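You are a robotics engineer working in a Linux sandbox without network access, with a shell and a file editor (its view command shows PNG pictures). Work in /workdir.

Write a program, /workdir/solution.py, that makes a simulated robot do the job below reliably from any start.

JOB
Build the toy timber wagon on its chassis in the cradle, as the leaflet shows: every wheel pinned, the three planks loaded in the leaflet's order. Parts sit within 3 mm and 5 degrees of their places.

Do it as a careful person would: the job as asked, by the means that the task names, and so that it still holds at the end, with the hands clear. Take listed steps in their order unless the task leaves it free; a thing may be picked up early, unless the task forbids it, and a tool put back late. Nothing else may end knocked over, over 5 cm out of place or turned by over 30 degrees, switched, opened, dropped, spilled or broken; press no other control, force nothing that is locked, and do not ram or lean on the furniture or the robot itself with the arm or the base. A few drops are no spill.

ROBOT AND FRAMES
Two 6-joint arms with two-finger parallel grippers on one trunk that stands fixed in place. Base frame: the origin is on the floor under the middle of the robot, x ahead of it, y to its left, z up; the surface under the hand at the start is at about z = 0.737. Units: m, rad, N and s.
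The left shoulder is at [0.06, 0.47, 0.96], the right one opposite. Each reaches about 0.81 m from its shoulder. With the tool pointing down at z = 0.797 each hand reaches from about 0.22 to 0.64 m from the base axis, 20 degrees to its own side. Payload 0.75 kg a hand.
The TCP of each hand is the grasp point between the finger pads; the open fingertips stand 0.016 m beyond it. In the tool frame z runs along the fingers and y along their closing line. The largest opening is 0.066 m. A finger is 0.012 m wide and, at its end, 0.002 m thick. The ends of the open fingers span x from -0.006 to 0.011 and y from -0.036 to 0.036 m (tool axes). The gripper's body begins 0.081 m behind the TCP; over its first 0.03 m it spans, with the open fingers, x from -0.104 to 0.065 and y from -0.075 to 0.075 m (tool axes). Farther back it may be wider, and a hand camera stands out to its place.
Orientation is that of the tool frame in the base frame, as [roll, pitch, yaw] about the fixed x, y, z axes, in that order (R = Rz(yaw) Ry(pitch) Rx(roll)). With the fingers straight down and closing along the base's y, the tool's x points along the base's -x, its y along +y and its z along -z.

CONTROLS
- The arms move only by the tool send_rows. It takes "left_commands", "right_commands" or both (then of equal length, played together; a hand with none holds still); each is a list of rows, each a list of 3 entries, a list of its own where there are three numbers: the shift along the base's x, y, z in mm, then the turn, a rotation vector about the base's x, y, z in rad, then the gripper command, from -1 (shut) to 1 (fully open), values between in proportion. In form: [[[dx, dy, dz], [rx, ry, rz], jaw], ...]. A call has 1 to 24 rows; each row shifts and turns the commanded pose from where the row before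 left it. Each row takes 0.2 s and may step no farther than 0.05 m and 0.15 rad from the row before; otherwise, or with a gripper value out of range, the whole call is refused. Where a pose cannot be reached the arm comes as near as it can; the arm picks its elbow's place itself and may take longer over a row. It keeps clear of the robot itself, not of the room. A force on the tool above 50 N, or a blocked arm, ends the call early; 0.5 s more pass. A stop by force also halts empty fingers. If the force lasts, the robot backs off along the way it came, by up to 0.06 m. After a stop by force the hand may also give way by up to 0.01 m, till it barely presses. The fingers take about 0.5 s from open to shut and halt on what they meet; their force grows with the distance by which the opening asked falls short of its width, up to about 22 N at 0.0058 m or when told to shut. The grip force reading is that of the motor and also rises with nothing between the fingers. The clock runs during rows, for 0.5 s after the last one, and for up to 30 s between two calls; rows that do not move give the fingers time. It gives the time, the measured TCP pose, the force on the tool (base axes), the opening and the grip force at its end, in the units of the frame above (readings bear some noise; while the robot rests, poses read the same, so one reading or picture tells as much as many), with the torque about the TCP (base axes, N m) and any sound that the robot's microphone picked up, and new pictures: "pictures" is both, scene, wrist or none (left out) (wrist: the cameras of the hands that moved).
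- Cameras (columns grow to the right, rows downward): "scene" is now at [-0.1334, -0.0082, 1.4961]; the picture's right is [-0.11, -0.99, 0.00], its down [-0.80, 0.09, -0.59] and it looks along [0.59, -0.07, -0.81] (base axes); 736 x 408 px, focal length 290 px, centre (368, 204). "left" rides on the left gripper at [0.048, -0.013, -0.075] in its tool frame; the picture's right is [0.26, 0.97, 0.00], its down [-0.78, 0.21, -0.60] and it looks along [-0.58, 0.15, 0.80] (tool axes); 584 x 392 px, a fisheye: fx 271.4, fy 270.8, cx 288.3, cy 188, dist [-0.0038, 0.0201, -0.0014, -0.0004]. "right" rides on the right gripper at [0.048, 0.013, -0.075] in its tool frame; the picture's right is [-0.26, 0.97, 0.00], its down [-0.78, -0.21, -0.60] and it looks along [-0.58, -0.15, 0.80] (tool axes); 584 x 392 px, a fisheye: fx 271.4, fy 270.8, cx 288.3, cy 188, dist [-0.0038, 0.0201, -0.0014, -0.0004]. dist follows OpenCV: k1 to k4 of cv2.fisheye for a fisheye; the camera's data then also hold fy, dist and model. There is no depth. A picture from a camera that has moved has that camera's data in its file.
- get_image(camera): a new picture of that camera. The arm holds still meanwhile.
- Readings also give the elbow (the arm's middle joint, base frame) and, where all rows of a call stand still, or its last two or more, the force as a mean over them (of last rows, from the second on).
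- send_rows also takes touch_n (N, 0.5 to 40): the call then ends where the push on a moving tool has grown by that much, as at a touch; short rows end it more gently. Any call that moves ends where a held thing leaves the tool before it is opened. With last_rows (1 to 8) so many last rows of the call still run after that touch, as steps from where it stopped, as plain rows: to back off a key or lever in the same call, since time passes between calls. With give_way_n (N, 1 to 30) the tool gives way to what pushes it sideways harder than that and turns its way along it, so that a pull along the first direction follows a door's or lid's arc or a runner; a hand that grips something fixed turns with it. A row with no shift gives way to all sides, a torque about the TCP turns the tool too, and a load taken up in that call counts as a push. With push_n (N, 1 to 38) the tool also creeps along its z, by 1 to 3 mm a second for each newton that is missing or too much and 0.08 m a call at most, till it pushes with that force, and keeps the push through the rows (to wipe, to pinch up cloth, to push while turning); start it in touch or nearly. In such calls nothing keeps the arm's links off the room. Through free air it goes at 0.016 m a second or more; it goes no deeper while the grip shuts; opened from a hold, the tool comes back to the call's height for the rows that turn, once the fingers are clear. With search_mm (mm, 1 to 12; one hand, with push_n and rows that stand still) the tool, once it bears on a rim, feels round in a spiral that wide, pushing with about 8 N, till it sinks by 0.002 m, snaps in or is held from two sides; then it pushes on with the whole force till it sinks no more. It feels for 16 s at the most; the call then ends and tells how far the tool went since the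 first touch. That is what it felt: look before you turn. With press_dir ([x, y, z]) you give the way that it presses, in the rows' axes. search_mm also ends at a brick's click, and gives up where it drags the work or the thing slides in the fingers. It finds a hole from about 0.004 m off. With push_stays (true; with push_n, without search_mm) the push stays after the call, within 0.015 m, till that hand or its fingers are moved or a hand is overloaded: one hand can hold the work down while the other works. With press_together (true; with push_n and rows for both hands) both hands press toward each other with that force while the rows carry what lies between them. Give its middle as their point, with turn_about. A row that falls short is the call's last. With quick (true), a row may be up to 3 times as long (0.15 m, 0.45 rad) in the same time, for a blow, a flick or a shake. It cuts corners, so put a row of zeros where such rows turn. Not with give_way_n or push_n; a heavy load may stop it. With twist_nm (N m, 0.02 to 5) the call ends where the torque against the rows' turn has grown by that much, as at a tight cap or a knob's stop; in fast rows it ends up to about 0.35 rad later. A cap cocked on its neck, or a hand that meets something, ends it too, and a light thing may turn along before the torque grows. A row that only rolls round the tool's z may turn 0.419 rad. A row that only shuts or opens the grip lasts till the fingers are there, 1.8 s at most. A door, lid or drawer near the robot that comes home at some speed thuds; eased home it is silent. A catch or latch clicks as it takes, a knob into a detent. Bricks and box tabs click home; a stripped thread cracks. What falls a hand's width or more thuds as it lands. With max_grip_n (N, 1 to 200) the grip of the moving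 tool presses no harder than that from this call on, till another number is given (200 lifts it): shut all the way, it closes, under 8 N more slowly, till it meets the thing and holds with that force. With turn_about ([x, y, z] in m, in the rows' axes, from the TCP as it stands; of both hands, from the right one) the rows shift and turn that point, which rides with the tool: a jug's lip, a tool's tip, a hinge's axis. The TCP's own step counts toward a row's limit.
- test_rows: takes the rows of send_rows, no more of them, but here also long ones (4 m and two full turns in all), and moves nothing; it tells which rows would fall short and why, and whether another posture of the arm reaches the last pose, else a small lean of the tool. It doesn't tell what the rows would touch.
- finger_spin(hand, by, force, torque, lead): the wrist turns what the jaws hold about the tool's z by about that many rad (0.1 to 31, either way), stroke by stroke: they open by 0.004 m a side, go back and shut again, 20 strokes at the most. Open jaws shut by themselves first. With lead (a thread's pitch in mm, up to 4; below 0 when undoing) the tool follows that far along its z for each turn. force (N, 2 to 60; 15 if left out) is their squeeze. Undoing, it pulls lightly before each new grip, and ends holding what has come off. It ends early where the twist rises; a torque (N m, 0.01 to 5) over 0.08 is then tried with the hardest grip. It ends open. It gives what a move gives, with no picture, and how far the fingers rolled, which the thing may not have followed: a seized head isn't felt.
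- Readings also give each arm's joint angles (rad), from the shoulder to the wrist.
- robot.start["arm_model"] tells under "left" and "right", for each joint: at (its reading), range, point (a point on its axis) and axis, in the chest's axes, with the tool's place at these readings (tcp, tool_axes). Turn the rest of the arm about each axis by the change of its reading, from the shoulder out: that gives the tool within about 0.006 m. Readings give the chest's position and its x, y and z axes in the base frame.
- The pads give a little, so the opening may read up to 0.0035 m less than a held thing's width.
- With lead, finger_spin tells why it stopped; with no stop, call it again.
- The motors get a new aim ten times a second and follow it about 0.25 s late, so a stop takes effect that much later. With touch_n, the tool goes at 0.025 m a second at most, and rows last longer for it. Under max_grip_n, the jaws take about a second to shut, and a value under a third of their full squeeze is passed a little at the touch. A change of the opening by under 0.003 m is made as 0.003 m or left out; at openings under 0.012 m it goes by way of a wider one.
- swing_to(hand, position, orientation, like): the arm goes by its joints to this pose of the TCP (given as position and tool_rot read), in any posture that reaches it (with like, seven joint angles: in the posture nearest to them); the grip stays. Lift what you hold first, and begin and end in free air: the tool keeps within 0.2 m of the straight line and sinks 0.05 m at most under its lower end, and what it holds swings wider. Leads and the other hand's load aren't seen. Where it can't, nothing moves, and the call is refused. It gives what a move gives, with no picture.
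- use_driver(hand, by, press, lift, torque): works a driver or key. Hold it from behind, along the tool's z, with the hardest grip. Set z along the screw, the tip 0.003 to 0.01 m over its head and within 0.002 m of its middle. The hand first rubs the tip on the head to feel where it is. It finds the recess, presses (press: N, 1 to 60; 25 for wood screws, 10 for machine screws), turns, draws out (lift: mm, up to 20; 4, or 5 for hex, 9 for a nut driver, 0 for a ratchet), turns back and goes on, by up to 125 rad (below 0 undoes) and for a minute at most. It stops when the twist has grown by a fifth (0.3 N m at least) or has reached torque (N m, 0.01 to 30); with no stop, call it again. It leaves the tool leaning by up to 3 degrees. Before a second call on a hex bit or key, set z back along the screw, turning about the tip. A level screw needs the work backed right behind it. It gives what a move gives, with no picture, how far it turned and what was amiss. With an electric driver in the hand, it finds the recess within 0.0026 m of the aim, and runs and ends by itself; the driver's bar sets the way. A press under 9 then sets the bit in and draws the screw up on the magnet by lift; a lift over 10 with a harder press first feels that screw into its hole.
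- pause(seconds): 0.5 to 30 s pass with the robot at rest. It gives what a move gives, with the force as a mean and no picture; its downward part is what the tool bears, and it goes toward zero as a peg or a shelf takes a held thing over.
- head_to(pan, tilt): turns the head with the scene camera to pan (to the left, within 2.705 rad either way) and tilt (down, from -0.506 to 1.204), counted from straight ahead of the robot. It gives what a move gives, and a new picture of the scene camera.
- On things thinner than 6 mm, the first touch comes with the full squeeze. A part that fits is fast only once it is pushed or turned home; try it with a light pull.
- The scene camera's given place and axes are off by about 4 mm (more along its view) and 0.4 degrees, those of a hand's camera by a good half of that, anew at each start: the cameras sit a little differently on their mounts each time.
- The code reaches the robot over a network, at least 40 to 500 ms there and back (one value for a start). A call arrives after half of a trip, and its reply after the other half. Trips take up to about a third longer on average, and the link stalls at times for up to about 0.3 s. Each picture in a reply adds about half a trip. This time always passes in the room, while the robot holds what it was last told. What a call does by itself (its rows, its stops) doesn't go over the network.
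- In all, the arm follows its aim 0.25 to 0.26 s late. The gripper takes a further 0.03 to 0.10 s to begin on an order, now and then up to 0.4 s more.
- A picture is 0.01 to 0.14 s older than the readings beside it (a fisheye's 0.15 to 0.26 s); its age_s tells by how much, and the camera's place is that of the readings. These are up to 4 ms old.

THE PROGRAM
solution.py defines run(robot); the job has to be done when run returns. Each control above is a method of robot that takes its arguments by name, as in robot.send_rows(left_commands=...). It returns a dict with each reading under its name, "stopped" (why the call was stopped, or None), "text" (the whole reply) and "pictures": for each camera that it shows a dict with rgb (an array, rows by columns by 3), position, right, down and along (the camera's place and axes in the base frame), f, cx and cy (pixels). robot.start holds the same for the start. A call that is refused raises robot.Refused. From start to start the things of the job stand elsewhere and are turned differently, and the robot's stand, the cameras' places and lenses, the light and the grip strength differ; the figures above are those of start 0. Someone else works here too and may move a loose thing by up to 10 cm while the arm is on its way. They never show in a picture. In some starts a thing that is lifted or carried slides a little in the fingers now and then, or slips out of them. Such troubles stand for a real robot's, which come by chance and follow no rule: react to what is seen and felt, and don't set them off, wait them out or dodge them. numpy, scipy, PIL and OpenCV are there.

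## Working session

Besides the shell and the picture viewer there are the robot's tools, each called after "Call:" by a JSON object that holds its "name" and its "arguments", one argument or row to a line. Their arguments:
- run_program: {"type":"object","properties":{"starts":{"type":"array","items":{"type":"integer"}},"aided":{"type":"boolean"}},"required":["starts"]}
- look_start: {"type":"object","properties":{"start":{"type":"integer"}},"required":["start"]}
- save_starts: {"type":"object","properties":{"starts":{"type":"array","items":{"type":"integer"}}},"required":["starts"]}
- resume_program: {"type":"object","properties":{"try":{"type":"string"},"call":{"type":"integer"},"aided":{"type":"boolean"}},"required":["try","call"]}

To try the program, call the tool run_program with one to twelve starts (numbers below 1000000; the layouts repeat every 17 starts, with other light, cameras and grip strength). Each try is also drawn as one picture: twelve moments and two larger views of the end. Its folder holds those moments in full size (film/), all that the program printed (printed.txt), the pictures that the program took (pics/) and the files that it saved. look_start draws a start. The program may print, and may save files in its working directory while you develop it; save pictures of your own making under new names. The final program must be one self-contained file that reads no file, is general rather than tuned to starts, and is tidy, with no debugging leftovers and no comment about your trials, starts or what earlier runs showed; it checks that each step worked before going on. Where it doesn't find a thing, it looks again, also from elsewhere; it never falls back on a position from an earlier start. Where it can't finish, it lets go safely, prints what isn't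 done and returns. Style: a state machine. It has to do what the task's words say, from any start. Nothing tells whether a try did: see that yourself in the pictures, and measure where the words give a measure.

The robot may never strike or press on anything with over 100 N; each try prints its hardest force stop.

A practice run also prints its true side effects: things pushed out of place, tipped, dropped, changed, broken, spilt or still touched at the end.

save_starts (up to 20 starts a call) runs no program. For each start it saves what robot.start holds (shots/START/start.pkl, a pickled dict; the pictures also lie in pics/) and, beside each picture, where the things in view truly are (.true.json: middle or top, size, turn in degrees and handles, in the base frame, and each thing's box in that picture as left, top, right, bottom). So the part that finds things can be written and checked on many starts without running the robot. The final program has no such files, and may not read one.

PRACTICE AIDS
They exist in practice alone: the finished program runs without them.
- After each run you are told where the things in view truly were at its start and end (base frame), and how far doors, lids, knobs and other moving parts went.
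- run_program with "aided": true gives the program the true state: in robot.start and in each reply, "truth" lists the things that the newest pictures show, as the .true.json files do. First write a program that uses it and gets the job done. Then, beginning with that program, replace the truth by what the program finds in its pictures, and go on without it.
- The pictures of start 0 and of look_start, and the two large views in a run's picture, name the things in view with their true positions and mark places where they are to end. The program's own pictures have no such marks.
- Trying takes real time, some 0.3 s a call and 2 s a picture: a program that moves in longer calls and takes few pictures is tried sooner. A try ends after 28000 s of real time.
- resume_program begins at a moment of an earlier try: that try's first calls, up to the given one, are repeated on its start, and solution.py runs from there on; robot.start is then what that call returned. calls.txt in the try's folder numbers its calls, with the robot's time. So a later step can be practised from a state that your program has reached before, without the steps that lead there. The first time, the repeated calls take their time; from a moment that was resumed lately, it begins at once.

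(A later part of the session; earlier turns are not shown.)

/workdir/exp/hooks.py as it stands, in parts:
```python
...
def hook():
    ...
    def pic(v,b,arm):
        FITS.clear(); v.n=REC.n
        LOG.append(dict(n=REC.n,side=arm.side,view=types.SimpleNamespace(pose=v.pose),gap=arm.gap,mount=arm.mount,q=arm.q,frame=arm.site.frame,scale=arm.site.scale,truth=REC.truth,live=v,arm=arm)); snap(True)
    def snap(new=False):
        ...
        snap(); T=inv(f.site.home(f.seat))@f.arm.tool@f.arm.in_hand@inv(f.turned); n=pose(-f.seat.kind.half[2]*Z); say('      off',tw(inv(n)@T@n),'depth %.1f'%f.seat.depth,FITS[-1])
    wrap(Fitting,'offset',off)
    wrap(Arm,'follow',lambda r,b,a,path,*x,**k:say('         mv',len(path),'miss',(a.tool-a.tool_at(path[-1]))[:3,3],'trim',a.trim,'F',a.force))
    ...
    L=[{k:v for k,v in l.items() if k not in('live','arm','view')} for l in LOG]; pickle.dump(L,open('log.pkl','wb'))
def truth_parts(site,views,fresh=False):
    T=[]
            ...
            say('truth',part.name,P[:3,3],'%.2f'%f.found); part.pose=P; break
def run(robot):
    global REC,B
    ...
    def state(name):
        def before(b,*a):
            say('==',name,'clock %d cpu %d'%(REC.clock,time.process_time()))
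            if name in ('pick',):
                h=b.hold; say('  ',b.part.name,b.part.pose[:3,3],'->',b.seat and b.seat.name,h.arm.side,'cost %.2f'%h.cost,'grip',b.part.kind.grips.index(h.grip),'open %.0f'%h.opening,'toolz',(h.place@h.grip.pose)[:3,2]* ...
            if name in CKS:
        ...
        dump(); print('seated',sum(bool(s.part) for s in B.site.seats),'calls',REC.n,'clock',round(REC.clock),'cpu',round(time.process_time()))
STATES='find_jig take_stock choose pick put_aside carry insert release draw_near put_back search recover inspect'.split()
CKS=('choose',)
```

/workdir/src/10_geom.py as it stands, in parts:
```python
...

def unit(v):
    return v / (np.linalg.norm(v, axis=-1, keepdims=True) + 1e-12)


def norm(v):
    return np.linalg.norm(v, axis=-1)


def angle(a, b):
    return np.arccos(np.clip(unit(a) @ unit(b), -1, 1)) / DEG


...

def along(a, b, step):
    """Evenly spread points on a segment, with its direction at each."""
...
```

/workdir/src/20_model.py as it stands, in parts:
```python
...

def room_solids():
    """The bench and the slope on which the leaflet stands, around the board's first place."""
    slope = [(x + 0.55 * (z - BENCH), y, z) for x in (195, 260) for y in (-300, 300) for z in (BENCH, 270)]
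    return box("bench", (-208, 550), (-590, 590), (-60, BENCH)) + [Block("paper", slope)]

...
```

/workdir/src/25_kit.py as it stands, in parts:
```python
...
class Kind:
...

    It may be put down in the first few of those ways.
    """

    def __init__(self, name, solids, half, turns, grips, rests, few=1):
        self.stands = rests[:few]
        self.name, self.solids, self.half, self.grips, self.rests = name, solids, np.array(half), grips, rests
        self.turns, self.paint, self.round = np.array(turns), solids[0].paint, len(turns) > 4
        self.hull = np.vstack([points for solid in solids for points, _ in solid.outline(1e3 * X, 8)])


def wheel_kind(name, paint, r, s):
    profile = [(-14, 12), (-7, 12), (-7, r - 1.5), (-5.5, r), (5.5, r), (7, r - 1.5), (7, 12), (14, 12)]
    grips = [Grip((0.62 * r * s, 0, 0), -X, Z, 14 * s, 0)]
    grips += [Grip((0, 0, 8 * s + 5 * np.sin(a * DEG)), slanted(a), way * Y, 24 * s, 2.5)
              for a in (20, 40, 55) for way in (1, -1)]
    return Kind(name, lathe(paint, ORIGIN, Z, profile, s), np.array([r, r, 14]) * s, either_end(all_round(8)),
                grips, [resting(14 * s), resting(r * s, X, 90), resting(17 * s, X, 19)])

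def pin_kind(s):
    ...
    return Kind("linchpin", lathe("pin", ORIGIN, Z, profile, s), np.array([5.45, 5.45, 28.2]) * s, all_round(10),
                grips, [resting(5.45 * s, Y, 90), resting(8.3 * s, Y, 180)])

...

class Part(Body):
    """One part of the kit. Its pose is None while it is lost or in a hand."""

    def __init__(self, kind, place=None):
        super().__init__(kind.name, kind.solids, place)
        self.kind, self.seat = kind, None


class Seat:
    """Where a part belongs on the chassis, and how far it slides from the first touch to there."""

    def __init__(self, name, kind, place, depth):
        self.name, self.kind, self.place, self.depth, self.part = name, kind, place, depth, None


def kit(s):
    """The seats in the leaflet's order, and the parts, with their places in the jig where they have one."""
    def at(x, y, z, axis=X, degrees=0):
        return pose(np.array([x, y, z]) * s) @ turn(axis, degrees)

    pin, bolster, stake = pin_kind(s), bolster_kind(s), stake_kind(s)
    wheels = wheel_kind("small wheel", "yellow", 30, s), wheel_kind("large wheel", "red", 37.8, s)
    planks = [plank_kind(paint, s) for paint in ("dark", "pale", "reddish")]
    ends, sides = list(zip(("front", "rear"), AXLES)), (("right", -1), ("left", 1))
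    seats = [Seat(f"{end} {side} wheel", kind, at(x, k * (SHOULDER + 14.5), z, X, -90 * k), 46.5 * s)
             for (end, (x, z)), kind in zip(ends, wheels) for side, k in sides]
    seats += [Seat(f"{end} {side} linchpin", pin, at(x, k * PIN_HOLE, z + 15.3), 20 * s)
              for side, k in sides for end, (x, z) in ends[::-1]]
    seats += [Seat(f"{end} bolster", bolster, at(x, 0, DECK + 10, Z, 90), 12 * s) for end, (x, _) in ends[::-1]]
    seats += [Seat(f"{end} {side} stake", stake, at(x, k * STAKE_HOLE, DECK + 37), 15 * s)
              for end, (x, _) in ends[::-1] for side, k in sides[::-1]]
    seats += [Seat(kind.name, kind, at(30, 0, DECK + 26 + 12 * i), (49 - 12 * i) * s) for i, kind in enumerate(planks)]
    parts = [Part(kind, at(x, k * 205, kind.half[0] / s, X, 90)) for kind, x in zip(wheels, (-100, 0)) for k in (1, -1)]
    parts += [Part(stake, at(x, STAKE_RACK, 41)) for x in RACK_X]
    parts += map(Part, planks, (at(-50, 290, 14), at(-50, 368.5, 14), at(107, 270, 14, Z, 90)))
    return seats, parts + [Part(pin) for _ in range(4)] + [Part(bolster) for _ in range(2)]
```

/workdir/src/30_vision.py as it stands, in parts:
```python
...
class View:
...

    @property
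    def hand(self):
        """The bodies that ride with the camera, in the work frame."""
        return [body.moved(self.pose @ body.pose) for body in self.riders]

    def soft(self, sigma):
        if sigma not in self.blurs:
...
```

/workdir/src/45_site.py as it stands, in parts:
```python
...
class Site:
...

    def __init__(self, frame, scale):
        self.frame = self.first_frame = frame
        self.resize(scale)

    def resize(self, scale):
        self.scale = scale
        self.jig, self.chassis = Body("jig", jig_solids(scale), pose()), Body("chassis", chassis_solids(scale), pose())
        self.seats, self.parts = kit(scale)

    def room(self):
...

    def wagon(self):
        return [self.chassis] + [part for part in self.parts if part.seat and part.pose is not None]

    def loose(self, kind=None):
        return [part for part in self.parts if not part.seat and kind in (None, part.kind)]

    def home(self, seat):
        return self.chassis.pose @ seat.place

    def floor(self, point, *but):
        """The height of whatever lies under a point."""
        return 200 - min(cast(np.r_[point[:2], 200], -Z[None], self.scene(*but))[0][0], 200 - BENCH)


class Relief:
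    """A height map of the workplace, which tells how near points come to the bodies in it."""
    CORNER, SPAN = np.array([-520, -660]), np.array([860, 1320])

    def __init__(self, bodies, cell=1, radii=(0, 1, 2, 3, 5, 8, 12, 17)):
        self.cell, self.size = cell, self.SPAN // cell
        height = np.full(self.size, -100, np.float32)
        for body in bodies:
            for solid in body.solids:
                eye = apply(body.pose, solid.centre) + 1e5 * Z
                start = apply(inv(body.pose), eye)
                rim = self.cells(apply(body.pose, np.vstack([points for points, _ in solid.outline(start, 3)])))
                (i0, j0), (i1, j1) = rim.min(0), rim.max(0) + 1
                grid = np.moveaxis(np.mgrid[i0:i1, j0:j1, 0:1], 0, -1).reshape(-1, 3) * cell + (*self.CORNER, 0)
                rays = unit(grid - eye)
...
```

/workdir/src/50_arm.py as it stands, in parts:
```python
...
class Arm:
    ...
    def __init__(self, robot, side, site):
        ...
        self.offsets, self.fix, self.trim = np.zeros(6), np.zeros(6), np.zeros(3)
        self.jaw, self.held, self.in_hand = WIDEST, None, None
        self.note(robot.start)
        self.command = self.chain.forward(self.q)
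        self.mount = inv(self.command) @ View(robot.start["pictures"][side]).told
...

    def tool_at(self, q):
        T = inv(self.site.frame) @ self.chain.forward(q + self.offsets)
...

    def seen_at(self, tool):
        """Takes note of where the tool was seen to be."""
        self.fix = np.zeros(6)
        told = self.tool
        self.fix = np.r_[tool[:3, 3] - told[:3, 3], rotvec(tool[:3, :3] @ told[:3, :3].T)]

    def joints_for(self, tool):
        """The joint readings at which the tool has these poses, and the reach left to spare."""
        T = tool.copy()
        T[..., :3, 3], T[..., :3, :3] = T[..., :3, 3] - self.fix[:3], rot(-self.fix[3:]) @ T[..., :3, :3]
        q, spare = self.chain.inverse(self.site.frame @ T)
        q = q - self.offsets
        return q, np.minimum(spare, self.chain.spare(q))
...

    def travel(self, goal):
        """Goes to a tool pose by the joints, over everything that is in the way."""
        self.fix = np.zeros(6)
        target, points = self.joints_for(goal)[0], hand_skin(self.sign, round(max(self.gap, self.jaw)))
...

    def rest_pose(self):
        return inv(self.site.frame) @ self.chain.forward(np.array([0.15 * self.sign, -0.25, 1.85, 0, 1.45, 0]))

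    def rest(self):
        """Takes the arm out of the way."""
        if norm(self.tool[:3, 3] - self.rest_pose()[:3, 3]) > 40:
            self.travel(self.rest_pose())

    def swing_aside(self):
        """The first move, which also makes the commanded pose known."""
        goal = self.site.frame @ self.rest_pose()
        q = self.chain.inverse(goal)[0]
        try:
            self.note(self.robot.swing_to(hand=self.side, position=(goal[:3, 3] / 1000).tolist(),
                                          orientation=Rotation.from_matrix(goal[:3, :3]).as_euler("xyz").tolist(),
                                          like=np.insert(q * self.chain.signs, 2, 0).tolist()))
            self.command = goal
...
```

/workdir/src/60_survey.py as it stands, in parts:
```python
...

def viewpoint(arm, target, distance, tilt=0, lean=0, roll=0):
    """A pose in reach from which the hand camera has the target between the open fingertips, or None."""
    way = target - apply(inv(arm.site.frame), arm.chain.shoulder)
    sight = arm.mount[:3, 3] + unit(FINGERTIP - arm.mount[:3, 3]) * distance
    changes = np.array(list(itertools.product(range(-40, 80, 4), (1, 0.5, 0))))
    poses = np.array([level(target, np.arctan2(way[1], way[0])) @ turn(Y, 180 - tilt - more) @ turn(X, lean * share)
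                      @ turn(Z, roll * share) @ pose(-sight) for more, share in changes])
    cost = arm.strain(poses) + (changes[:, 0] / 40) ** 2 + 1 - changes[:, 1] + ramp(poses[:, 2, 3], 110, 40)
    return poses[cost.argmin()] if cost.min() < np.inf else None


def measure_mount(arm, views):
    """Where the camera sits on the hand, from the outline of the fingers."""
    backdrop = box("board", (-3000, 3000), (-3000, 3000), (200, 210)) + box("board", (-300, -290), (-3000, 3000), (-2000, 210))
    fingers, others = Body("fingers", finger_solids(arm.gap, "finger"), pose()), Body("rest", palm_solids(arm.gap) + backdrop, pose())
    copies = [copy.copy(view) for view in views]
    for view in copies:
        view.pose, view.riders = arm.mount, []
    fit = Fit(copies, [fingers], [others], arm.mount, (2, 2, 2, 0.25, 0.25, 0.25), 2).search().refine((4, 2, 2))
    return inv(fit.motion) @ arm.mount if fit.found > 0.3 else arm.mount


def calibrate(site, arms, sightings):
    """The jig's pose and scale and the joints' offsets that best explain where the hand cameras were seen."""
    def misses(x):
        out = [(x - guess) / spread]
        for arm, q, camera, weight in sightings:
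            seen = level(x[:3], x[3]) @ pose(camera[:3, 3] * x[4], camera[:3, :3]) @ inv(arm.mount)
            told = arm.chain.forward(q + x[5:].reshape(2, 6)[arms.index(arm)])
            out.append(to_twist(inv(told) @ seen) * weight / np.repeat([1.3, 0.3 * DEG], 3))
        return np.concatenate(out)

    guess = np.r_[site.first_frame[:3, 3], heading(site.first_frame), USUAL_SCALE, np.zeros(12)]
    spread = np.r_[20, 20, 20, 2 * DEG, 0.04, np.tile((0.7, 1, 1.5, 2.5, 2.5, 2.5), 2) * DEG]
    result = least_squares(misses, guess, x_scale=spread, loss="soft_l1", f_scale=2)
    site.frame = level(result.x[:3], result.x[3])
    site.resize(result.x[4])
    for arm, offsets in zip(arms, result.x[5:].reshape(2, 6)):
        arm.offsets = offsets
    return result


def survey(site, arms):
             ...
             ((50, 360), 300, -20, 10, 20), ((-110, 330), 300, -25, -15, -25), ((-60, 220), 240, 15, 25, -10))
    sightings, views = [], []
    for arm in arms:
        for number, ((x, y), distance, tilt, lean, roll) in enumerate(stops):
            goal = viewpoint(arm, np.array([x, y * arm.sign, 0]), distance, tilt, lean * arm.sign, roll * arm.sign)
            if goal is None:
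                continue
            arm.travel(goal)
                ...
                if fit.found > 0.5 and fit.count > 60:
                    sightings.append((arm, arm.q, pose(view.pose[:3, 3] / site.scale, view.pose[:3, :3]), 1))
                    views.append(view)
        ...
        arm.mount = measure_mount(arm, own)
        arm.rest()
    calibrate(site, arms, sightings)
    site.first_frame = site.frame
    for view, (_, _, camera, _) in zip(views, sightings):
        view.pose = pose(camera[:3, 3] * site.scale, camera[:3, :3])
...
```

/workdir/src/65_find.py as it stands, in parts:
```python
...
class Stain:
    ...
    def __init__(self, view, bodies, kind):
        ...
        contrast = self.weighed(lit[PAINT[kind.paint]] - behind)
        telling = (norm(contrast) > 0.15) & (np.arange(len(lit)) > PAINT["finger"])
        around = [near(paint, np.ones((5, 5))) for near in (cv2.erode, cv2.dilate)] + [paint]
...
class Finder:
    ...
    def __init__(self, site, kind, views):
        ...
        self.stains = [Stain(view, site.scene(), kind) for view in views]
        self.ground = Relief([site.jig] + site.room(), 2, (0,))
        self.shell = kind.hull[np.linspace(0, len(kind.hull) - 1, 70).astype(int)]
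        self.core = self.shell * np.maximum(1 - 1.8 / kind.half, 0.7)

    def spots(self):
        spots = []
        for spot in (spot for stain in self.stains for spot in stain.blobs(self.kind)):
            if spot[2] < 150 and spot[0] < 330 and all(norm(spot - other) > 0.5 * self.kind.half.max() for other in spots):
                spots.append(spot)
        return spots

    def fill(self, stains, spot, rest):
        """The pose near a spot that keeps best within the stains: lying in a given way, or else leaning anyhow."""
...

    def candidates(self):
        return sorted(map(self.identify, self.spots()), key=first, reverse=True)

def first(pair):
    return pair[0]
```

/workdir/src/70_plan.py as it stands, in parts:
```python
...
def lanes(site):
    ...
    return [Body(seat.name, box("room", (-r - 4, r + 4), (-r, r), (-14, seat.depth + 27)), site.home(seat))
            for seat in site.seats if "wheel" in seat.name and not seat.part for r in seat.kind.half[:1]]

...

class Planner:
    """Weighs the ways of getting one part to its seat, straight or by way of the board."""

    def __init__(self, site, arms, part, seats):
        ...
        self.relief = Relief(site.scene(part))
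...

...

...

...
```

View /workdir/v/a.png

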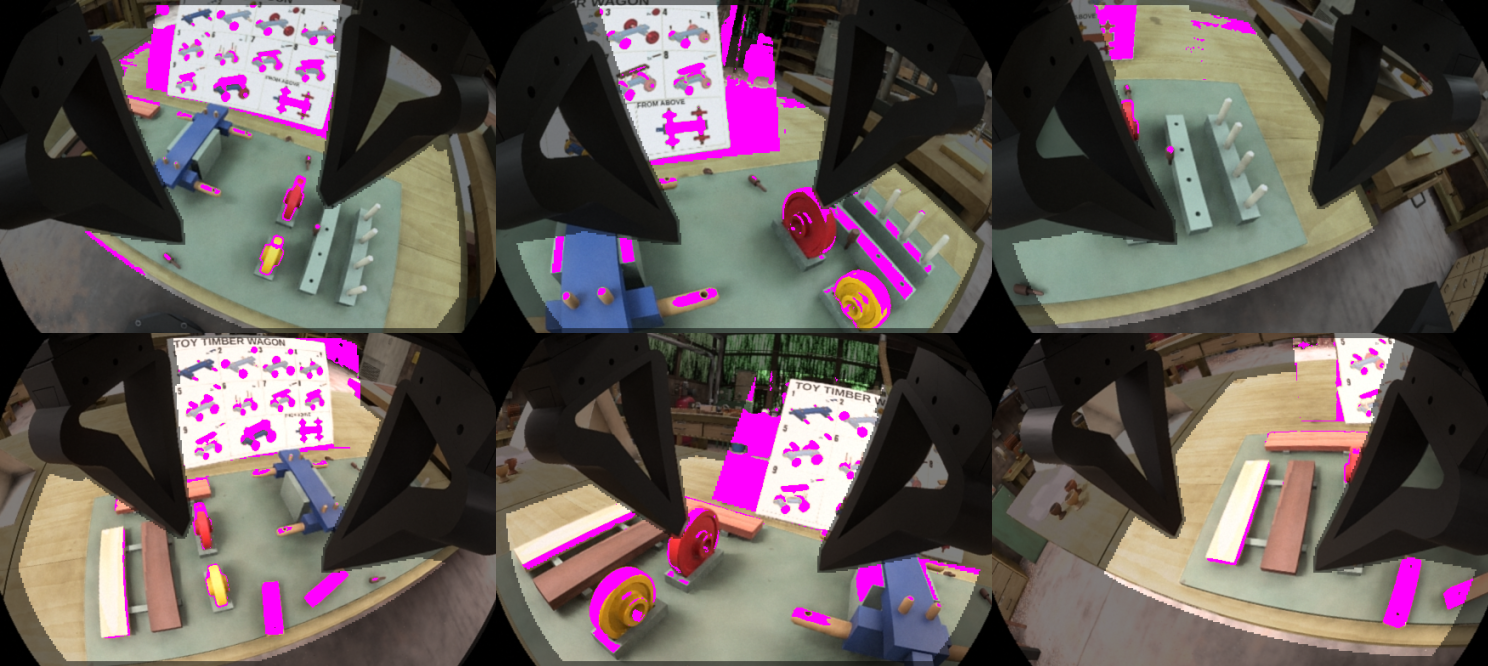

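```bash
cd /workdir && python3 - <<'E'
s=open('src/65_find.py').read()
s=s.replace("""(np.arange(len(lit)) > PAINT["finger"])""","""np.isin(list(PAINT), ("board", "fixture", "bench", "blue"))""")
s=s.replace("""    def spots(self):
        spots = []
        for spot in (spot for stain in self.stains for spot in stain.blobs(self.kind)):
            if spot[2] < 150 and spot[0] < 330 and all(norm(spot - other) > 0.5 * self.kind.half.max() for other in spots):
                spots.append(spot)
        return spots
""","""    def vote(self, spot):
        \"\"\"How well the views agree that something of the kind's thickness is near a spot, and where.\"\"\"
        half = self.kind.half.min()
        centres = spot + RNG.normal(0, 0.6 * half, (30, 3))
        covers = np.array([stain.covers(centres[:, None] + 0.5 * half * np.vstack([X, Y, Z, -X, -Y, -Z]))
                           / norm(spot - stain.view.pose[:3, 3]) ** 2 for stain in self.stains])
        votes = covers.sum((0, 2)) / (abs(covers).sum((0, 2)) + 3 / 250 ** 2)
        return votes.max(), centres[votes.argmax()]

    def spots(self):
        votes, spots = [self.vote(spot) for stain in self.stains for spot in stain.blobs(self.kind)], []
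        for vote, spot in sorted(votes, key=first, reverse=True):
            if vote > 0.2 and all(norm(spot - other) > 0.5 * self.kind.half.max() for other in spots):
                spots.append(spot)
        return spots[:10]
""")
open('src/65_find.py','w').write(s)
s=open('src/10_geom.py').read()
s=s.replace("""def unit(v):
    return v / (np.linalg.norm(v, axis=-1, keepdims=True) + 1e-12)


def norm(v):
    return np.linalg.norm(v, axis=-1)
""","""def norm(v):
    return np.sqrt(np.einsum("...i,...i", v, v))


def unit(v):
    return v / (norm(v)[..., None] + 1e-12)
""")
open('src/10_geom.py','w').write(s)
E
timeout 500 python3 -u fd.py data/sv/start0 data/sv/start5 data/sv/start9 data/sv/start13 012_start14 012_start4
```

```text
data/sv/start0
    bol 0.97 [-137.   37.   10.] tilt 0/0 err [-1. -2.  0.]
    bol 0.92 [-142.  129.   10.] tilt 0/0 err [-0. -2.  0.]
      3 spots 4.5s
    lin 0.93 [-160.  -61.    5.] tilt 90/90 err [-0. -2. -1.]
    lin 0.92 [ 103. -196.    5.] tilt 90/90 err [-1. -2. -1.]
    lin 0.84 [ 147. -141.    1.] tilt 122/121 err [-1. -2. -0.]
    lin 0.39 [ -38. -241.   35.] tilt 148/7 err [-7. -1. 14.]
    lin 0.39 [-106.  334.    5.] tilt 89/90 err FALSE
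    lin 0.19 [-199. -187.    5.] tilt 161/90 err FALSE
      10 spots 7.1s
data/sv/start5
    bol 0.97 [-26. 142.  10.] tilt 0/0 err [ 2.  4. -0.]
    bol 0.91 [-163. -300.   10.] tilt 0/0 err [ 2.  3. -0.]
      8 spots 9.3s
    lin 0.91 [-153. -381.    5.] tilt 89/90 err [ 2.  3. -1.]
    lin 0.91 [-101. -373.    5.] tilt 89/90 err [ 2.  3. -1.]
    lin 0.90 [  70. -178.    6.] tilt 89/90 err [ 2.  3. -1.]
    lin 0.30 [-105.  333.    5.] tilt 90/0 err FALSE
    lin 0.24 [-202. -401.    5.] tilt 179/90 err FALSE
    lin 0.23 [-96. 333.   5.] tilt 90/0 err FALSE
      10 spots 6.9s
data/sv/start9
    bol 0.96 [ -74. -134.   10.] tilt 0/0 err [-2. -1. -1.]
    bol 0.91 [-146.  123.   10.] tilt 0/0 err [-4. -2. -1.]
    bol 0.32 [-208.  361.   -1.] tilt 90/0 err FALSE
    bol 0.19 [-205.    4.    1.] tilt 83/0 err FALSE
      10 spots 11.1s
    lin 0.91 [-131.  -68.    5.] tilt 90/90 err [-3. -1. -1.]
    lin 0.90 [ 118. -174.    5.] tilt 90/90 err [-1. -0. -1.]
    lin 0.88 [ 102. -243.    5.] tilt 90/90 err [-0. -0. -1.]
    lin 0.88 [-178. -135.    6.] tilt 89/90 err [-2. -1. -1.]
    lin 0.31 [-179. -145.   14.] tilt 17/90 err [ -3. -12.   8.]
    lin 0.22 [-202. -141.    5.] tilt 179/90 err FALSE
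      10 spots 7.1s
data/sv/start13
    bol 0.96 [-157.  -98.   10.] tilt 0/0 err [-3. -3. -1.]
    bol 0.92 [-176.   86.   10.] tilt 0/0 err [-2. -2. -1.]
    bol 0.41 [-207.  250.   -1.] tilt 89/0 err FALSE
    bol 0.20 [244. 327.  -2.] tilt 0/0 err FALSE
      10 spots 10.6s
    lin 0.95 [-141. -380.    5.] tilt 89/90 err [-3. -3. -1.]
    lin 0.93 [  38. -113.    5.] tilt 90/90 err [-3. -4. -1.]
    lin 0.93 [-172.    4.    6.] tilt 89/90 err [-3. -2. -1.]
    lin 0.89 [  11. -297.    5.] tilt 89/90 err [-2. -3. -1.]
    lin 0.35 [-200.   41.   -9.] tilt 86/90 err FALSE
    lin 0.33 [-200.    3.   -8.] tilt 80/90 err FALSE
      10 spots 6.6s
012_start14
    bol 0.87 [-158.   -9.   10.] tilt 0/0 err [-2. -4. -1.]
    bol 0.86 [ -38. -125.   10.] tilt 0/0 err [-1. -3. -1.]
    bol 0.48 [-206.  461.   24.] tilt 90/0 err FALSE
      5 spots 6.1s
    lin 0.91 [  71. -135.    5.] tilt 90/90 err [-2. -3. -0.]
    lin 0.87 [  58. -375.    5.] tilt 89/90 err [-2. -4. -1.]
    lin 0.79 [  19. -367.    5.] tilt 90/90 err [-2. -3. -1.]
    lin 0.78 [   5. -237.    5.] tilt 89/90 err [-1. -3. -1.]
    lin 0.40 [-200. -151.   -7.] tilt 89/90 err FALSE
    lin 0.31 [-200.  105.   -7.] tilt 90/90 err FALSE
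      10 spots 6.8s
012_start4
    bol 0.94 [-138.   59.   10.] tilt 0/0 err [1. 1. 2.]
    bol 0.90 [-171.   20.   10.] tilt 0/0 err [2. 2. 2.]
    bol 0.19 [ 184. -159.    4.] tilt 89/0 err FALSE
    bol 0.03 [ 396. -374.   -2.] tilt 179/0 err FALSE
      10 spots 9.9s
    lin 0.88 [  65. -165.    5.] tilt 89/90 err [1. 3. 1.]
    lin 0.76 [  45. -265.    5.] tilt 90/90 err [1. 2. 1.]
    lin 0.58 [-107. -388.   18.] tilt 179/90 err [-4. 14. 13.]
    lin 0.37 [-200.  146.   -7.] tilt 89/90 err FALSE
    lin 0.27 [-199. -174.   -8.] tilt 79/90 err FALSE
    lin 0.25 [-200. -110.   -7.] tilt 90/90 err FALSE
      10 spots 6.8s
```

```bash
cd /workdir && cat > t24.py <<'E'
from fd import *
ims=[]
for d,p in (('data/sv/start0',(-31,-240,20)),('data/sv/start5',(-190,-52,5)),('012_start4',(-105,-385,5))):
    site,V,T=data(d); kind=site.parts[-3].kind; F=Finder(site,kind,V); p=np.array(p,float)
    print([(t['p'].round(),t['tilt'],t['yaw']) for t in T if norm(t['p']-p)<40], F.vote(p))
    S=[s for s in F.stains if s.view.shows(s.view.pixels(p),10) and sample(s.depth,s.view.pixels(p[None]))[0]>norm(p-s.view.pose[:3,3])-30]
    S=sorted(S,key=lambda s:norm(p-s.view.pose[:3,3]))[:3]; S+=S[-1:]*(3-len(S))
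    for s in S:
        v=copy.copy(s.view); ims.append(overlay(v,[],k=3,crop=(v.pixels(p),40)))
        v.rgb=v.rgb*(0.5+0.5*s.telling[...,None]); v.rgb[s.like>0.5]=(255,0,255); ims.append(overlay(v,[],k=3,crop=(v.pixels(p),40)))
mont(ims,cols=6,k=1)
E
python3 t24.py
```

```text
[(array([ -31., -240.,   21.]), 7, 80.0)] (np.float64(0.9156299132201375), array([ -33.006, -240.398,   22.405]))
[(array([-191.,  -55.,    7.]), 0, -132.0)] (np.float64(0.8420034496072799), array([-191.674,  -52.746,   10.739]))
[(array([-103., -403.,    5.]), 90, -171.0), (array([-110., -369.,    5.]), 90, -130.0)] (np.float64(0.8590031478945348), array([-105.023, -386.811,    2.201]))
```

View /workdir/v/a.png

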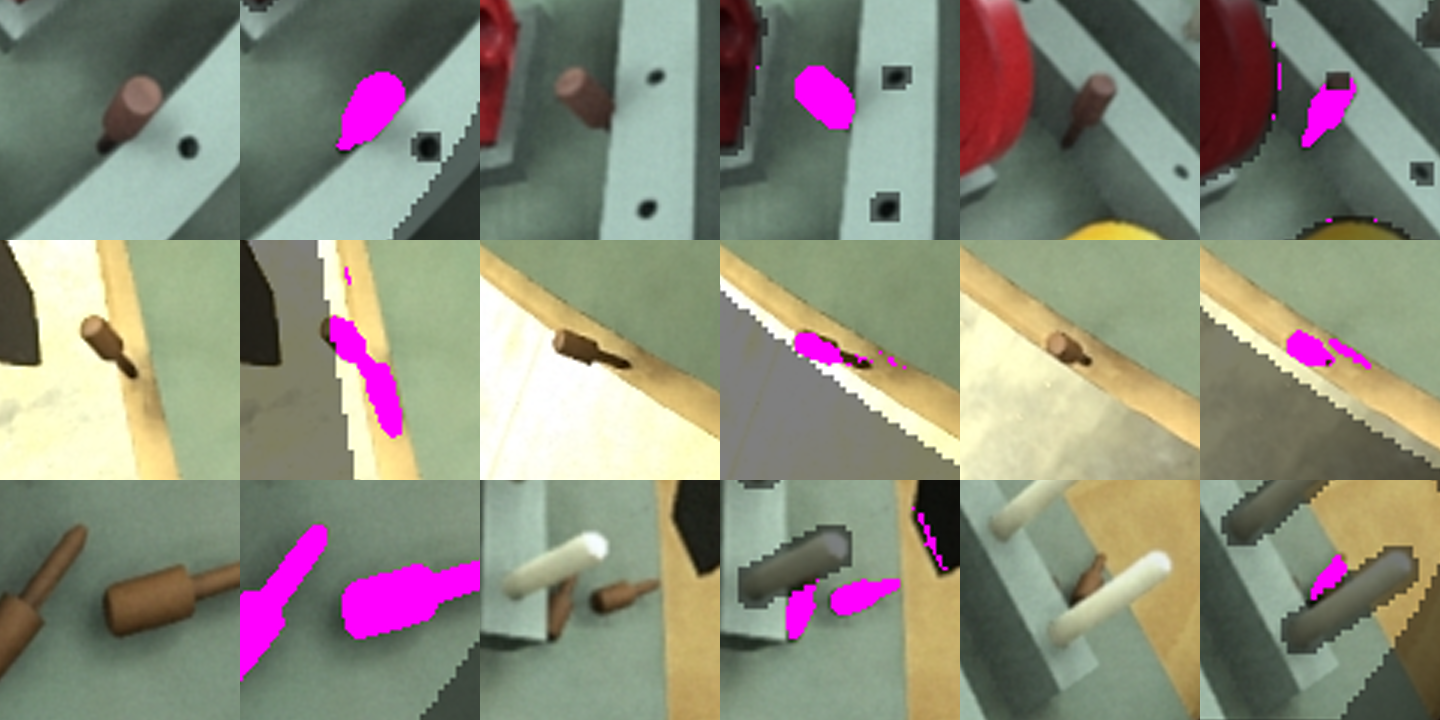

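```bash
cd /workdir && python3 - <<'E'
s=open('src/65_find.py').read()
a=s.index("    def fill(self"); b=s.index("    def candidates")
s=s[:a]+'''    def guesses(self, stains, spot):
        """Poses near a spot that keep within the stains, lying in each of the usual ways or leaning freely."""
        seeds = [(turn(Z, yaw) @ rest)[:3, :3] for rest in self.kind.rests for yaw in (0, 90, 180, 270)]
        free = np.repeat(np.arange(len(seeds) + 12) >= len(seeds), 64)
        poses = np.repeat([pose(R=R) for R in [*seeds, *Rotation.create_group("T").as_matrix()]], 64, 0)
        poses[:, :3, 3] = spot - np.einsum("nij,nj->ni", poses[:, :3, :3], RNG.choice(self.core, len(poses)) * 0.7)
        for step in 0.73 ** np.arange(9):
            jolt = RNG.normal(0, step, (len(poses), 6)) * (np.arange(len(poses)) % 64 > 0)[:, None]
            jolt[:, 3:5] *= free[:, None]
            poses[:, :3, :3] = Rotation.from_rotvec(0.45 * jolt[:, 3:]).as_matrix() @ poses[:, :3, :3]
            poses[:, :3, 3] += jolt[:, :3] * (2 + self.kind.half.max() / 10)
            gap = self.ground.above(apply(poses, self.core)).min((1, 2)) - 1
            poses[:, 2, 3] -= np.where(free, np.minimum(gap, 0), gap)
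            covers = np.array([stain.covers(apply(poses, self.core)) for stain in stains])
            cover = covers.mean(2).sum(0) / (abs(covers).mean(2).sum(0).max() + 0.1)
            best = np.argsort((0.01 * free * np.maximum(gap, 0) - cover).reshape(-1, 64))[:, :4]
            best = np.tile(best + np.arange(0, len(poses), 64)[:, None], 16).ravel()
            poses, cover = poses[best], cover[best]
        return sorted(zip(cover[::64] - 0.08 * free[::64], poses[::64], free[::64]), key=first, reverse=True)

    def identify(self, spot):
        """How surely a part lies at a spot, from 0 to 1, and its pose."""
        near = spot + RNG.normal(0, 0.2 * self.kind.half.max(), (40, 3)) * (1, 1, 0)
        stains = sorted(self.stains, key=lambda s: -abs(s.covers(near)).mean() / norm(spot - s.view.pose[:3, 3]))[:3]
        best, tried = (0.0, pose(spot)), []
        for cover, place, free in self.guesses(stains, spot):
            if cover > 0.25 and len(tried) < 6 and all(self.kind.apart(place, other) > 4 for other in tried):
                tried.append(place)
                spread = (2, 2, 2, 8, 8, 8) if free else (2.5, 2.5, 0.5, 0.1, 0.1, 8)
                place, fit = settle(self.site, [stain.view for stain in stains], self.kind, place, spread)
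                sure = fit.found * fit.count / (fit.count + 8) * min(1, 0.7 + 0.5 * cover) - 0.05 * free
                best = max(best, (sure, place), key=first)
        return best

'''+s[b:]
s=s.replace("""        self.shell = kind.hull[np.linspace(0, len(kind.hull) - 1, 70).astype(int)]
        self.core = self.shell * np.maximum(1 - 1.8 / kind.half, 0.7)
""","""        self.core = kind.hull[np.linspace(0, len(kind.hull) - 1, 48).astype(int)] * (1 - 1 / kind.half)
""").replace("Relief([site.jig] + site.room(), 2, (0,))","Relief([site.jig] + site.room(), 1, (0,))")
open('src/65_find.py','w').write(s)
s=open('src/25_kit.py').read()
s=s.replace("""solid.outline(1e3 * X, 8)])
""","""solid.outline(1e3 * X, 8)])

    def aligned(self, place, like):
        \"\"\"Of the poses that look the same as one, the nearest to another.\"\"\"
        places = place @ self.turns
        return places[(places[:, :3, :3] * like[:3, :3]).sum((1, 2)).argmax()]

    def apart(self, place, other):
        return norm(apply(self.aligned(place, other), self.hull) - apply(other, self.hull)).max()
""")
s=s.replace("resting(8.3 * s, Y, 180)])","resting(8.3 * s, Y, 180), resting(28.2 * s)])")
open('src/25_kit.py','w').write(s)
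s=open('src/20_model.py').read()
s=s.replace('box("bench", (-208, 550)','box("bench", (-203, 550)')
open('src/20_model.py','w').write(s)
E
timeout 550 python3 -u fd.py data/sv/start0 data/sv/start5  012_start4 012_start14
```

```text
data/sv/start0
    bol 0.97 [-137.   37.   10.] tilt 0/0 err [-1. -2.  0.]
    bol 0.92 [-142.  129.   10.] tilt 0/0 err [-0. -2.  0.]
      4 spots 3.7s
    lin 0.93 [-160.  -61.    5.] tilt 89/90 err [-0. -2. -0.]
    lin 0.87 [ 103. -196.    5.] tilt 90/90 err [-1. -2. -0.]
    lin 0.85 [ -31. -242.   19.] tilt 6/7 err [ 0. -2. -2.]
    lin 0.80 [ 149. -140.    1.] tilt 122/121 err [-0. -2. -1.]
    lin 0.50 [-107.  334.    5.] tilt 89/90 err FALSE
    lin 0.39 [-75. 323.   5.] tilt 90/90 err FALSE
      10 spots 5.2s
data/sv/start5
    bol 0.97 [-26. 142.  10.] tilt 0/0 err [ 2.  4. -0.]
    bol 0.93 [-163. -300.   10.] tilt 0/0 err [ 2.  3. -0.]
    bol 0.36 [-175. -319.   10.] tilt 90/0 err [-10. -16.   0.]
    bol 0.21 [-74. 427.  36.] tilt 91/0 err FALSE
      7 spots 4.7s
    lin 0.91 [-153. -381.    5.] tilt 89/90 err [ 2.  3. -1.]
    lin 0.91 [-101. -373.    5.] tilt 89/90 err [ 2.  3. -1.]
    lin 0.89 [  70. -178.    5.] tilt 90/90 err [ 3.  3. -1.]
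    lin 0.75 [-190.  -51.    7.] tilt 3/0 err [1. 4. 0.]
    lin 0.40 [-200. -407.   -7.] tilt 90/90 err FALSE
    lin 0.30 [-97. 332.  13.] tilt 107/0 err FALSE
      10 spots 5.4s
012_start4
    bol 0.96 [-138.   59.   10.] tilt 0/0 err [1. 1. 2.]
    bol 0.91 [-171.   20.   10.] tilt 0/0 err [2. 2. 2.]
    bol 0.24 [ 184. -166.    4.] tilt 89/0 err FALSE
      10 spots 6.2s
    lin 0.95 [-101. -400.    5.] tilt 89/90 err [2. 2. 1.]
    lin 0.88 [  65. -165.    5.] tilt 89/90 err [1. 3. 1.]
    lin 0.86 [-108. -367.    6.] tilt 90/90 err [2. 2. 1.]
    lin 0.73 [  45. -265.    5.] tilt 90/90 err [1. 2. 1.]
    lin 0.46 [-199.  141.   -7.] tilt 89/90 err FALSE
    lin 0.36 [-199.  -89.   -7.] tilt 89/90 err FALSE
      10 spots 5.6s
012_start14
    bol 0.89 [ -38. -125.   10.] tilt 0/0 err [-1. -3. -1.]
    bol 0.88 [-158.   -9.   10.] tilt 0/0 err [-2. -4. -0.]
      4 spots 3.7s
    lin 0.91 [  71. -135.    5.] tilt 90/90 err [-2. -3. -0.]
    lin 0.85 [  58. -375.    5.] tilt 89/90 err [-2. -4. -1.]
    lin 0.78 [   5. -237.    5.] tilt 89/90 err [-1. -3. -1.]
    lin 0.78 [  19. -367.    5.] tilt 90/90 err [-2. -3. -1.]
    lin 0.53 [-199. -142.   -7.] tilt 90/90 err FALSE
    lin 0.40 [-200.  109.   -7.] tilt 89/90 err FALSE
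      10 spots 5.3s
```

```bash
cd /workdir && cp -r src old/src_0104a && python3 - <<'E'
def edit(f,*pairs):
    s=open(f).read()
    for a,b in pairs:
        assert s.count(a)==1,(f,a,s.count(a)); s=s.replace(a,b)
    open(f,'w').write(s)
def cut(f,a,b,new):
    s=open(f).read(); i=s.index(a); j=s.index(b,i) if b else len(s); open(f,'w').write(s[:i]+new+s[j:])
import inspect
open('ed.py','w').write('''def edit(f,*pairs):
    f='/workdir/src/'+f+'.py' if '/' not in f else f; s=open(f).read()
    for a,b in pairs:
        assert s.count(a)==1,(f,a,s.count(a)); s=s.replace(a,b)
    open(f,'w').write(s)
def cut(f,a,b,new):
    f='/workdir/src/'+f+'.py' if '/' not in f else f; s=open(f).read(); i=s.index(a); j=s.index(b,i) if b else len(s); open(f,'w').write(s[:i]+new+s[j:])
''')
from ed import *
cut('25_kit','class Part(Body):',None,'''class Part(Body):
    """One part of the kit. Its pose is None while it is lost or in a hand."""

    def __init__(self, kind, place=None):
        super().__init__(kind.name, kind.solids, place)
        self.kind, self.seat = kind, None
        self.last_seen, self.searches, self.failed_grips = ORIGIN, 0, []

    def unseat(self):
        if self.seat:
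            self.seat.part = self.seat = None

    def lose(self, place):
        self.unseat()
        self.pose, self.last_seen, self.searches = None, place[:3, 3], 0


class Seat:
    """Where a part belongs on the chassis, how far it slides to there, and how much of that is a chamfer."""

    def __init__(self, name, kind, place, depth, chamfer):
        self.name, self.kind, self.place, self.depth, self.chamfer, self.part = name, kind, place, depth, chamfer, None


def kit(s):
    """The seats in the leaflet's order, and the parts. Those with a stand in the jig are first looked for there."""
    def at(x, y, z, axis=X, degrees=0):
        return pose(np.array([x, y, z]) * s) @ turn(axis, degrees)

    pin, bolster, stake = pin_kind(s), bolster_kind(s), stake_kind(s)
    wheels = wheel_kind("small wheel", "yellow", 30, s), wheel_kind("large wheel", "red", 37.8, s)
    planks = [plank_kind(paint, s) for paint in ("dark", "pale", "reddish")]
    ends, sides = list(zip(("front", "rear"), AXLES)), (("right", -1), ("left", 1))
    seats = [Seat(f"{end} {side} wheel", kind, at(x, k * (SHOULDER + 14.5), z, X, -90 * k), 46.5 * s, 4.5)
             for (end, (x, z)), kind in zip(ends, wheels) for side, k in sides]
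    seats += [Seat(f"{end} {side} linchpin", pin, at(x, k * PIN_HOLE, z + 15.3), 20 * s, 2.5)
              for side, k in sides for end, (x, z) in ends[::-1]]
    seats += [Seat(f"{end} bolster", bolster, at(x, 0, DECK + 10, Z, 90), 12 * s, 3.5) for end, (x, _) in ends[::-1]]
    seats += [Seat(f"{end} {side} stake", stake, at(x, k * STAKE_HOLE, DECK + 37), 15 * s, 2)
              for end, (x, _) in ends[::-1] for side, k in sides[::-1]]
    seats += [Seat(kind.name, kind, at(30, 0, DECK + 26 + 12 * i), (49 - 12 * i) * s, 2)
              for i, kind in enumerate(planks)]
    for kind, x in zip(wheels, (-100, 0)):
        kind.berths = [at(x, k * 205, kind.half[0] / s, X, 90) for k in (1, -1)]
    for kind in planks:
        kind.berths = [at(-50, 290, 14), at(-50, 368.5, 14), at(107, 270, 14, Z, 90)]
    parts = [Part(kind, kind.berths[i]) for i, kind in enumerate(planks)]
    parts += [Part(kind, berth) for kind in wheels for berth in kind.berths] + [Part(bolster) for _ in range(2)]
    return seats, parts + [Part(stake, at(x, STAKE_RACK, 41)) for x in RACK_X] + [Part(pin) for _ in range(4)]
''')
edit('25_kit',("""    It may be put down in the first few of those ways.
""","""    It may be put down in the first few of those ways, or into one of its berths in the jig.
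"""),("        self.stands = rests[:few]\n","        self.stands, self.berths = rests[:few], []\n"))
cut('45_site','    def __init__(self, frame, scale):','    def room','''    def __init__(self, frame, scale):
        self.set_up(frame, scale)

    def set_up(self, frame, scale):
        self.frame, self.first_frame, self.scale = frame, frame, scale
        self.jig, self.chassis = Body("jig", jig_solids(scale), pose()), Body("chassis", chassis_solids(scale), pose())
        self.seats, self.parts = kit(scale)

''')
cut('45_site','    def wagon(self):','class Relief','''    def wagon(self):
        return [self.chassis] + [seat.part for seat in self.seats if seat.part]

    def loose(self, kind=None):
        return [part for part in self.parts if part.pose is not None and not part.seat and kind in (None, part.kind)]

    def lost(self, kind=None):
        return [part for part in self.parts if part.pose is None and kind in (None, part.kind)]

    def empty(self, kind=None):
        return [seat for seat in self.seats if not seat.part and kind in (None, seat.kind)]

    def home(self, seat):
        return self.chassis.pose @ seat.place

    def offset(self, seat, place):
        """How far the nose of a part at some place is beside a seat's axis, and how far it still has to go."""
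        kind, home = seat.kind, self.home(seat)
        noses = np.array([(k * 0.5 * kind.half[0] * (not kind.round), 0, -kind.half[2]) for k in (1, -1)])
        moves = apply(inv(home) @ kind.aligned(place, home), noses) - noses
        return norm(moves[:, :2]).max(), moves[:, 2].mean()

    def entered(self, seat, place):
        aside, height = self.offset(seat, place)
        return aside < 2.5 and -4 < height < seat.depth - seat.chamfer - 1.2


''')
cut('50_arm','    def seen_at','    def joints_for','''    def seen_at(self, tool):
        """Takes note of where the tool was seen to be. More than the arm can be off means that the board has slid."""
        def error():
            self.fix = np.zeros(6)
            return np.r_[(tool - self.tool)[:3, 3], rotvec(tool[:3, :3] @ self.tool[:3, :3].T)]

        limit = np.array([2, 2, np.inf, np.inf, np.inf, 0.7 * DEG])
        slide = error() - np.clip(error(), -limit, limit)
        self.site.frame = self.site.frame @ inv(pose(slide[:3]) @ about(self.tool[:3, 3], rot(slide[3:])))
        self.fix = error()

''')
edit('50_arm',("""    def travel(self, goal):
        \"\"\"Goes to a tool pose by the joints, over everything that is in the way.\"\"\"
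""","""    def travel(self, goal, alone=True):
        \"\"\"Goes to a tool pose by the joints, over everything that is in the way. The other arm makes room first.\"\"\"
        if alone:
            self.other.rest()
"""),("self.travel(self.rest_pose())","self.travel(self.rest_pose(), alone=False)"),
("self.jaw, self.held, self.in_hand = WIDEST, None, None","self.jaw, self.held, self.in_hand, self.other = WIDEST, None, None, None"),
("""    def tool_at(self, q):""","""    @property
    def load(self):
        \"\"\"The pose of the part in the hand.\"\"\"
        return self.tool @ self.in_hand

    def tool_at(self, q):"""),
("""        return inv(self.site.frame) @ self.chain.forward(np.array([0.15 * self.sign, -0.25, 1.85, 0, 1.45, 0]))
""","""        return self.tool_at(self.parked)
"""),
("""        goal = self.site.frame @ self.rest_pose()
        q = self.chain.inverse(goal)[0]
""","""        goal = self.chain.forward(self.parked)
"""),("np.insert(q * self.chain.signs","np.insert(self.parked * self.chain.signs"),
("""        self.note(robot.start)
""","""        self.parked = np.array([0.15 * self.sign, -0.25, 1.85, 0, 1.45, 0])
        self.note(robot.start)
"""))
cut('50_arm','    def rest_pose','    def swing_aside','''    def rest(self):
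        """Takes the arm out of the way."""
        if abs(self.q - self.parked).max() > 0.15:
            self.travel(self.tool_at(self.parked), alone=False)

''')
cut('60_survey','def viewpoint','def calibrate','''def viewpoint(arm, target, distance, tilt=0, lean=0, roll=0):
    """The cost and the pose of a hand whose camera has the target between the open fingertips."""
    way, scene = target - apply(inv(arm.site.frame), arm.chain.shoulder), arm.site.scene()
    eye, ahead = arm.mount[:3, 3], unit(FINGERTIP - arm.mount[:3, 3])
    changes = np.array(list(itertools.product(range(-40, 80, 5), (1, 0.5, 0), (0, 45, 100))))
    poses = np.array([level(target, np.arctan2(way[1], way[0])) @ turn(Y, 180 - tilt - more) @ turn(X, lean * share)
                      @ turn(Z, roll * share) @ pose(-eye - ahead * (distance + back)) for more, share, back in changes])
    room = Relief(scene, 4, (16,)).above(apply(poses, hand_skin(arm.sign, WIDEST))).min((1, 2))
    cost = arm.strain(poses) + (changes[:, 0] / 40) ** 2 + 1 - changes[:, 1] + changes[:, 2] / 50 + ramp(room, 35, 10)
    return cost.min(), poses[cost.argmin()]


def measure_mount(arm, views):
    """Where the camera sits on the hand, from the outline of the fingers."""
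    wide = (-3000, 3000)
    backdrop = palm_solids(arm.gap) + box("board", wide, wide, (200, 210)) + box("board", (-300, -290), wide, wide)
    fingers, copies = Body("fingers", finger_solids(arm.gap, "finger"), pose()), [copy.copy(view) for view in views]
    for view in copies:
        view.pose, view.riders = arm.mount, []
    fit = Fit(copies, [fingers], [Body("backdrop", backdrop, pose())], arm.mount, (2, 2, 2, 0.25, 0.25, 0.25), 2)
    return inv(fit.motion) @ arm.mount if fit.search().refine((4, 2, 2)).found > 0.3 else arm.mount


''')
edit('60_survey',("def calibrate(site, arms, sightings):","def calibrate(site, arms, sightings, rough):"),
("np.r_[site.first_frame[:3, 3], heading(site.first_frame),","np.r_[rough[:3, 3], heading(rough),"),
("""    site.frame = level(result.x[:3], result.x[3])
    site.resize(result.x[4])
""","""    site.set_up(level(result.x[:3], result.x[3]), result.x[4])
"""),("        arm.offsets = offsets\n    return result\n","        arm.offsets = offsets\n"),
("    sightings, views = [], []\n","    sightings, views, rough = [], [], site.frame\n"),
("""            goal = viewpoint(arm, np.array([x, y * arm.sign, 0]), distance, tilt, lean * arm.sign, roll * arm.sign)
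            if goal is None:
""","""            cost, goal = viewpoint(arm, x * X + y * arm.sign * Y, distance, tilt, lean * arm.sign, roll * arm.sign)
            if cost == np.inf:
"""),("for number, ((x, y), distance, tilt, lean, roll) in enumerate(stops):","for (x, y), distance, tilt, lean, roll in stops:"),
("""                    calibrate(site, arms, sightings)
""","""                    calibrate(site, arms, sightings, rough)
"""),("""        arm.rest()
    calibrate(site, arms, sightings)
    site.first_frame = site.frame
    for view, (_, _, camera, _) in""","""    calibrate(site, arms, sightings, rough)
    for view, (_, _, camera) in"""),("view.pose[:3, :3]), 1))","view.pose[:3, :3])))"),
("for arm, q, camera, weight in sightings","for arm, q, camera in sightings"),("seen) * weight / np.repeat","seen) / np.repeat"))
cut('70_plan','class Planner:',None,'''class Planner:
    """Weighs the ways of getting one part to a seat, straight or by way of the board."""

    def __init__(self, site, arms, part, seats):
        self.site, self.arms, self.part, self.kind = site, arms, part, part.kind
        self.relief = Relief(site.scene(part))
        self.fitting = {(arm, grip): grip.cost + cheapest(self.hold(arm, grip, site.home(seat)) for seat in seats).cost
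                        for arm in arms for grip in self.kind.grips if grip.cost < np.inf}

    def hold(self, arm, grip, place):
        hold = best_hold(arm, self.kind, grip, place, self.relief)
        hold.cost += 0.7 * self.part.failed_grips.count((arm, grip))
        return hold

    def to_fit(self, place):
        """The best hold on the part at a place from which it can go straight into its seat."""
        holds = [self.hold(arm, grip, place) for (arm, grip), cost in self.fitting.items() if cost < np.inf]
        for hold in holds:
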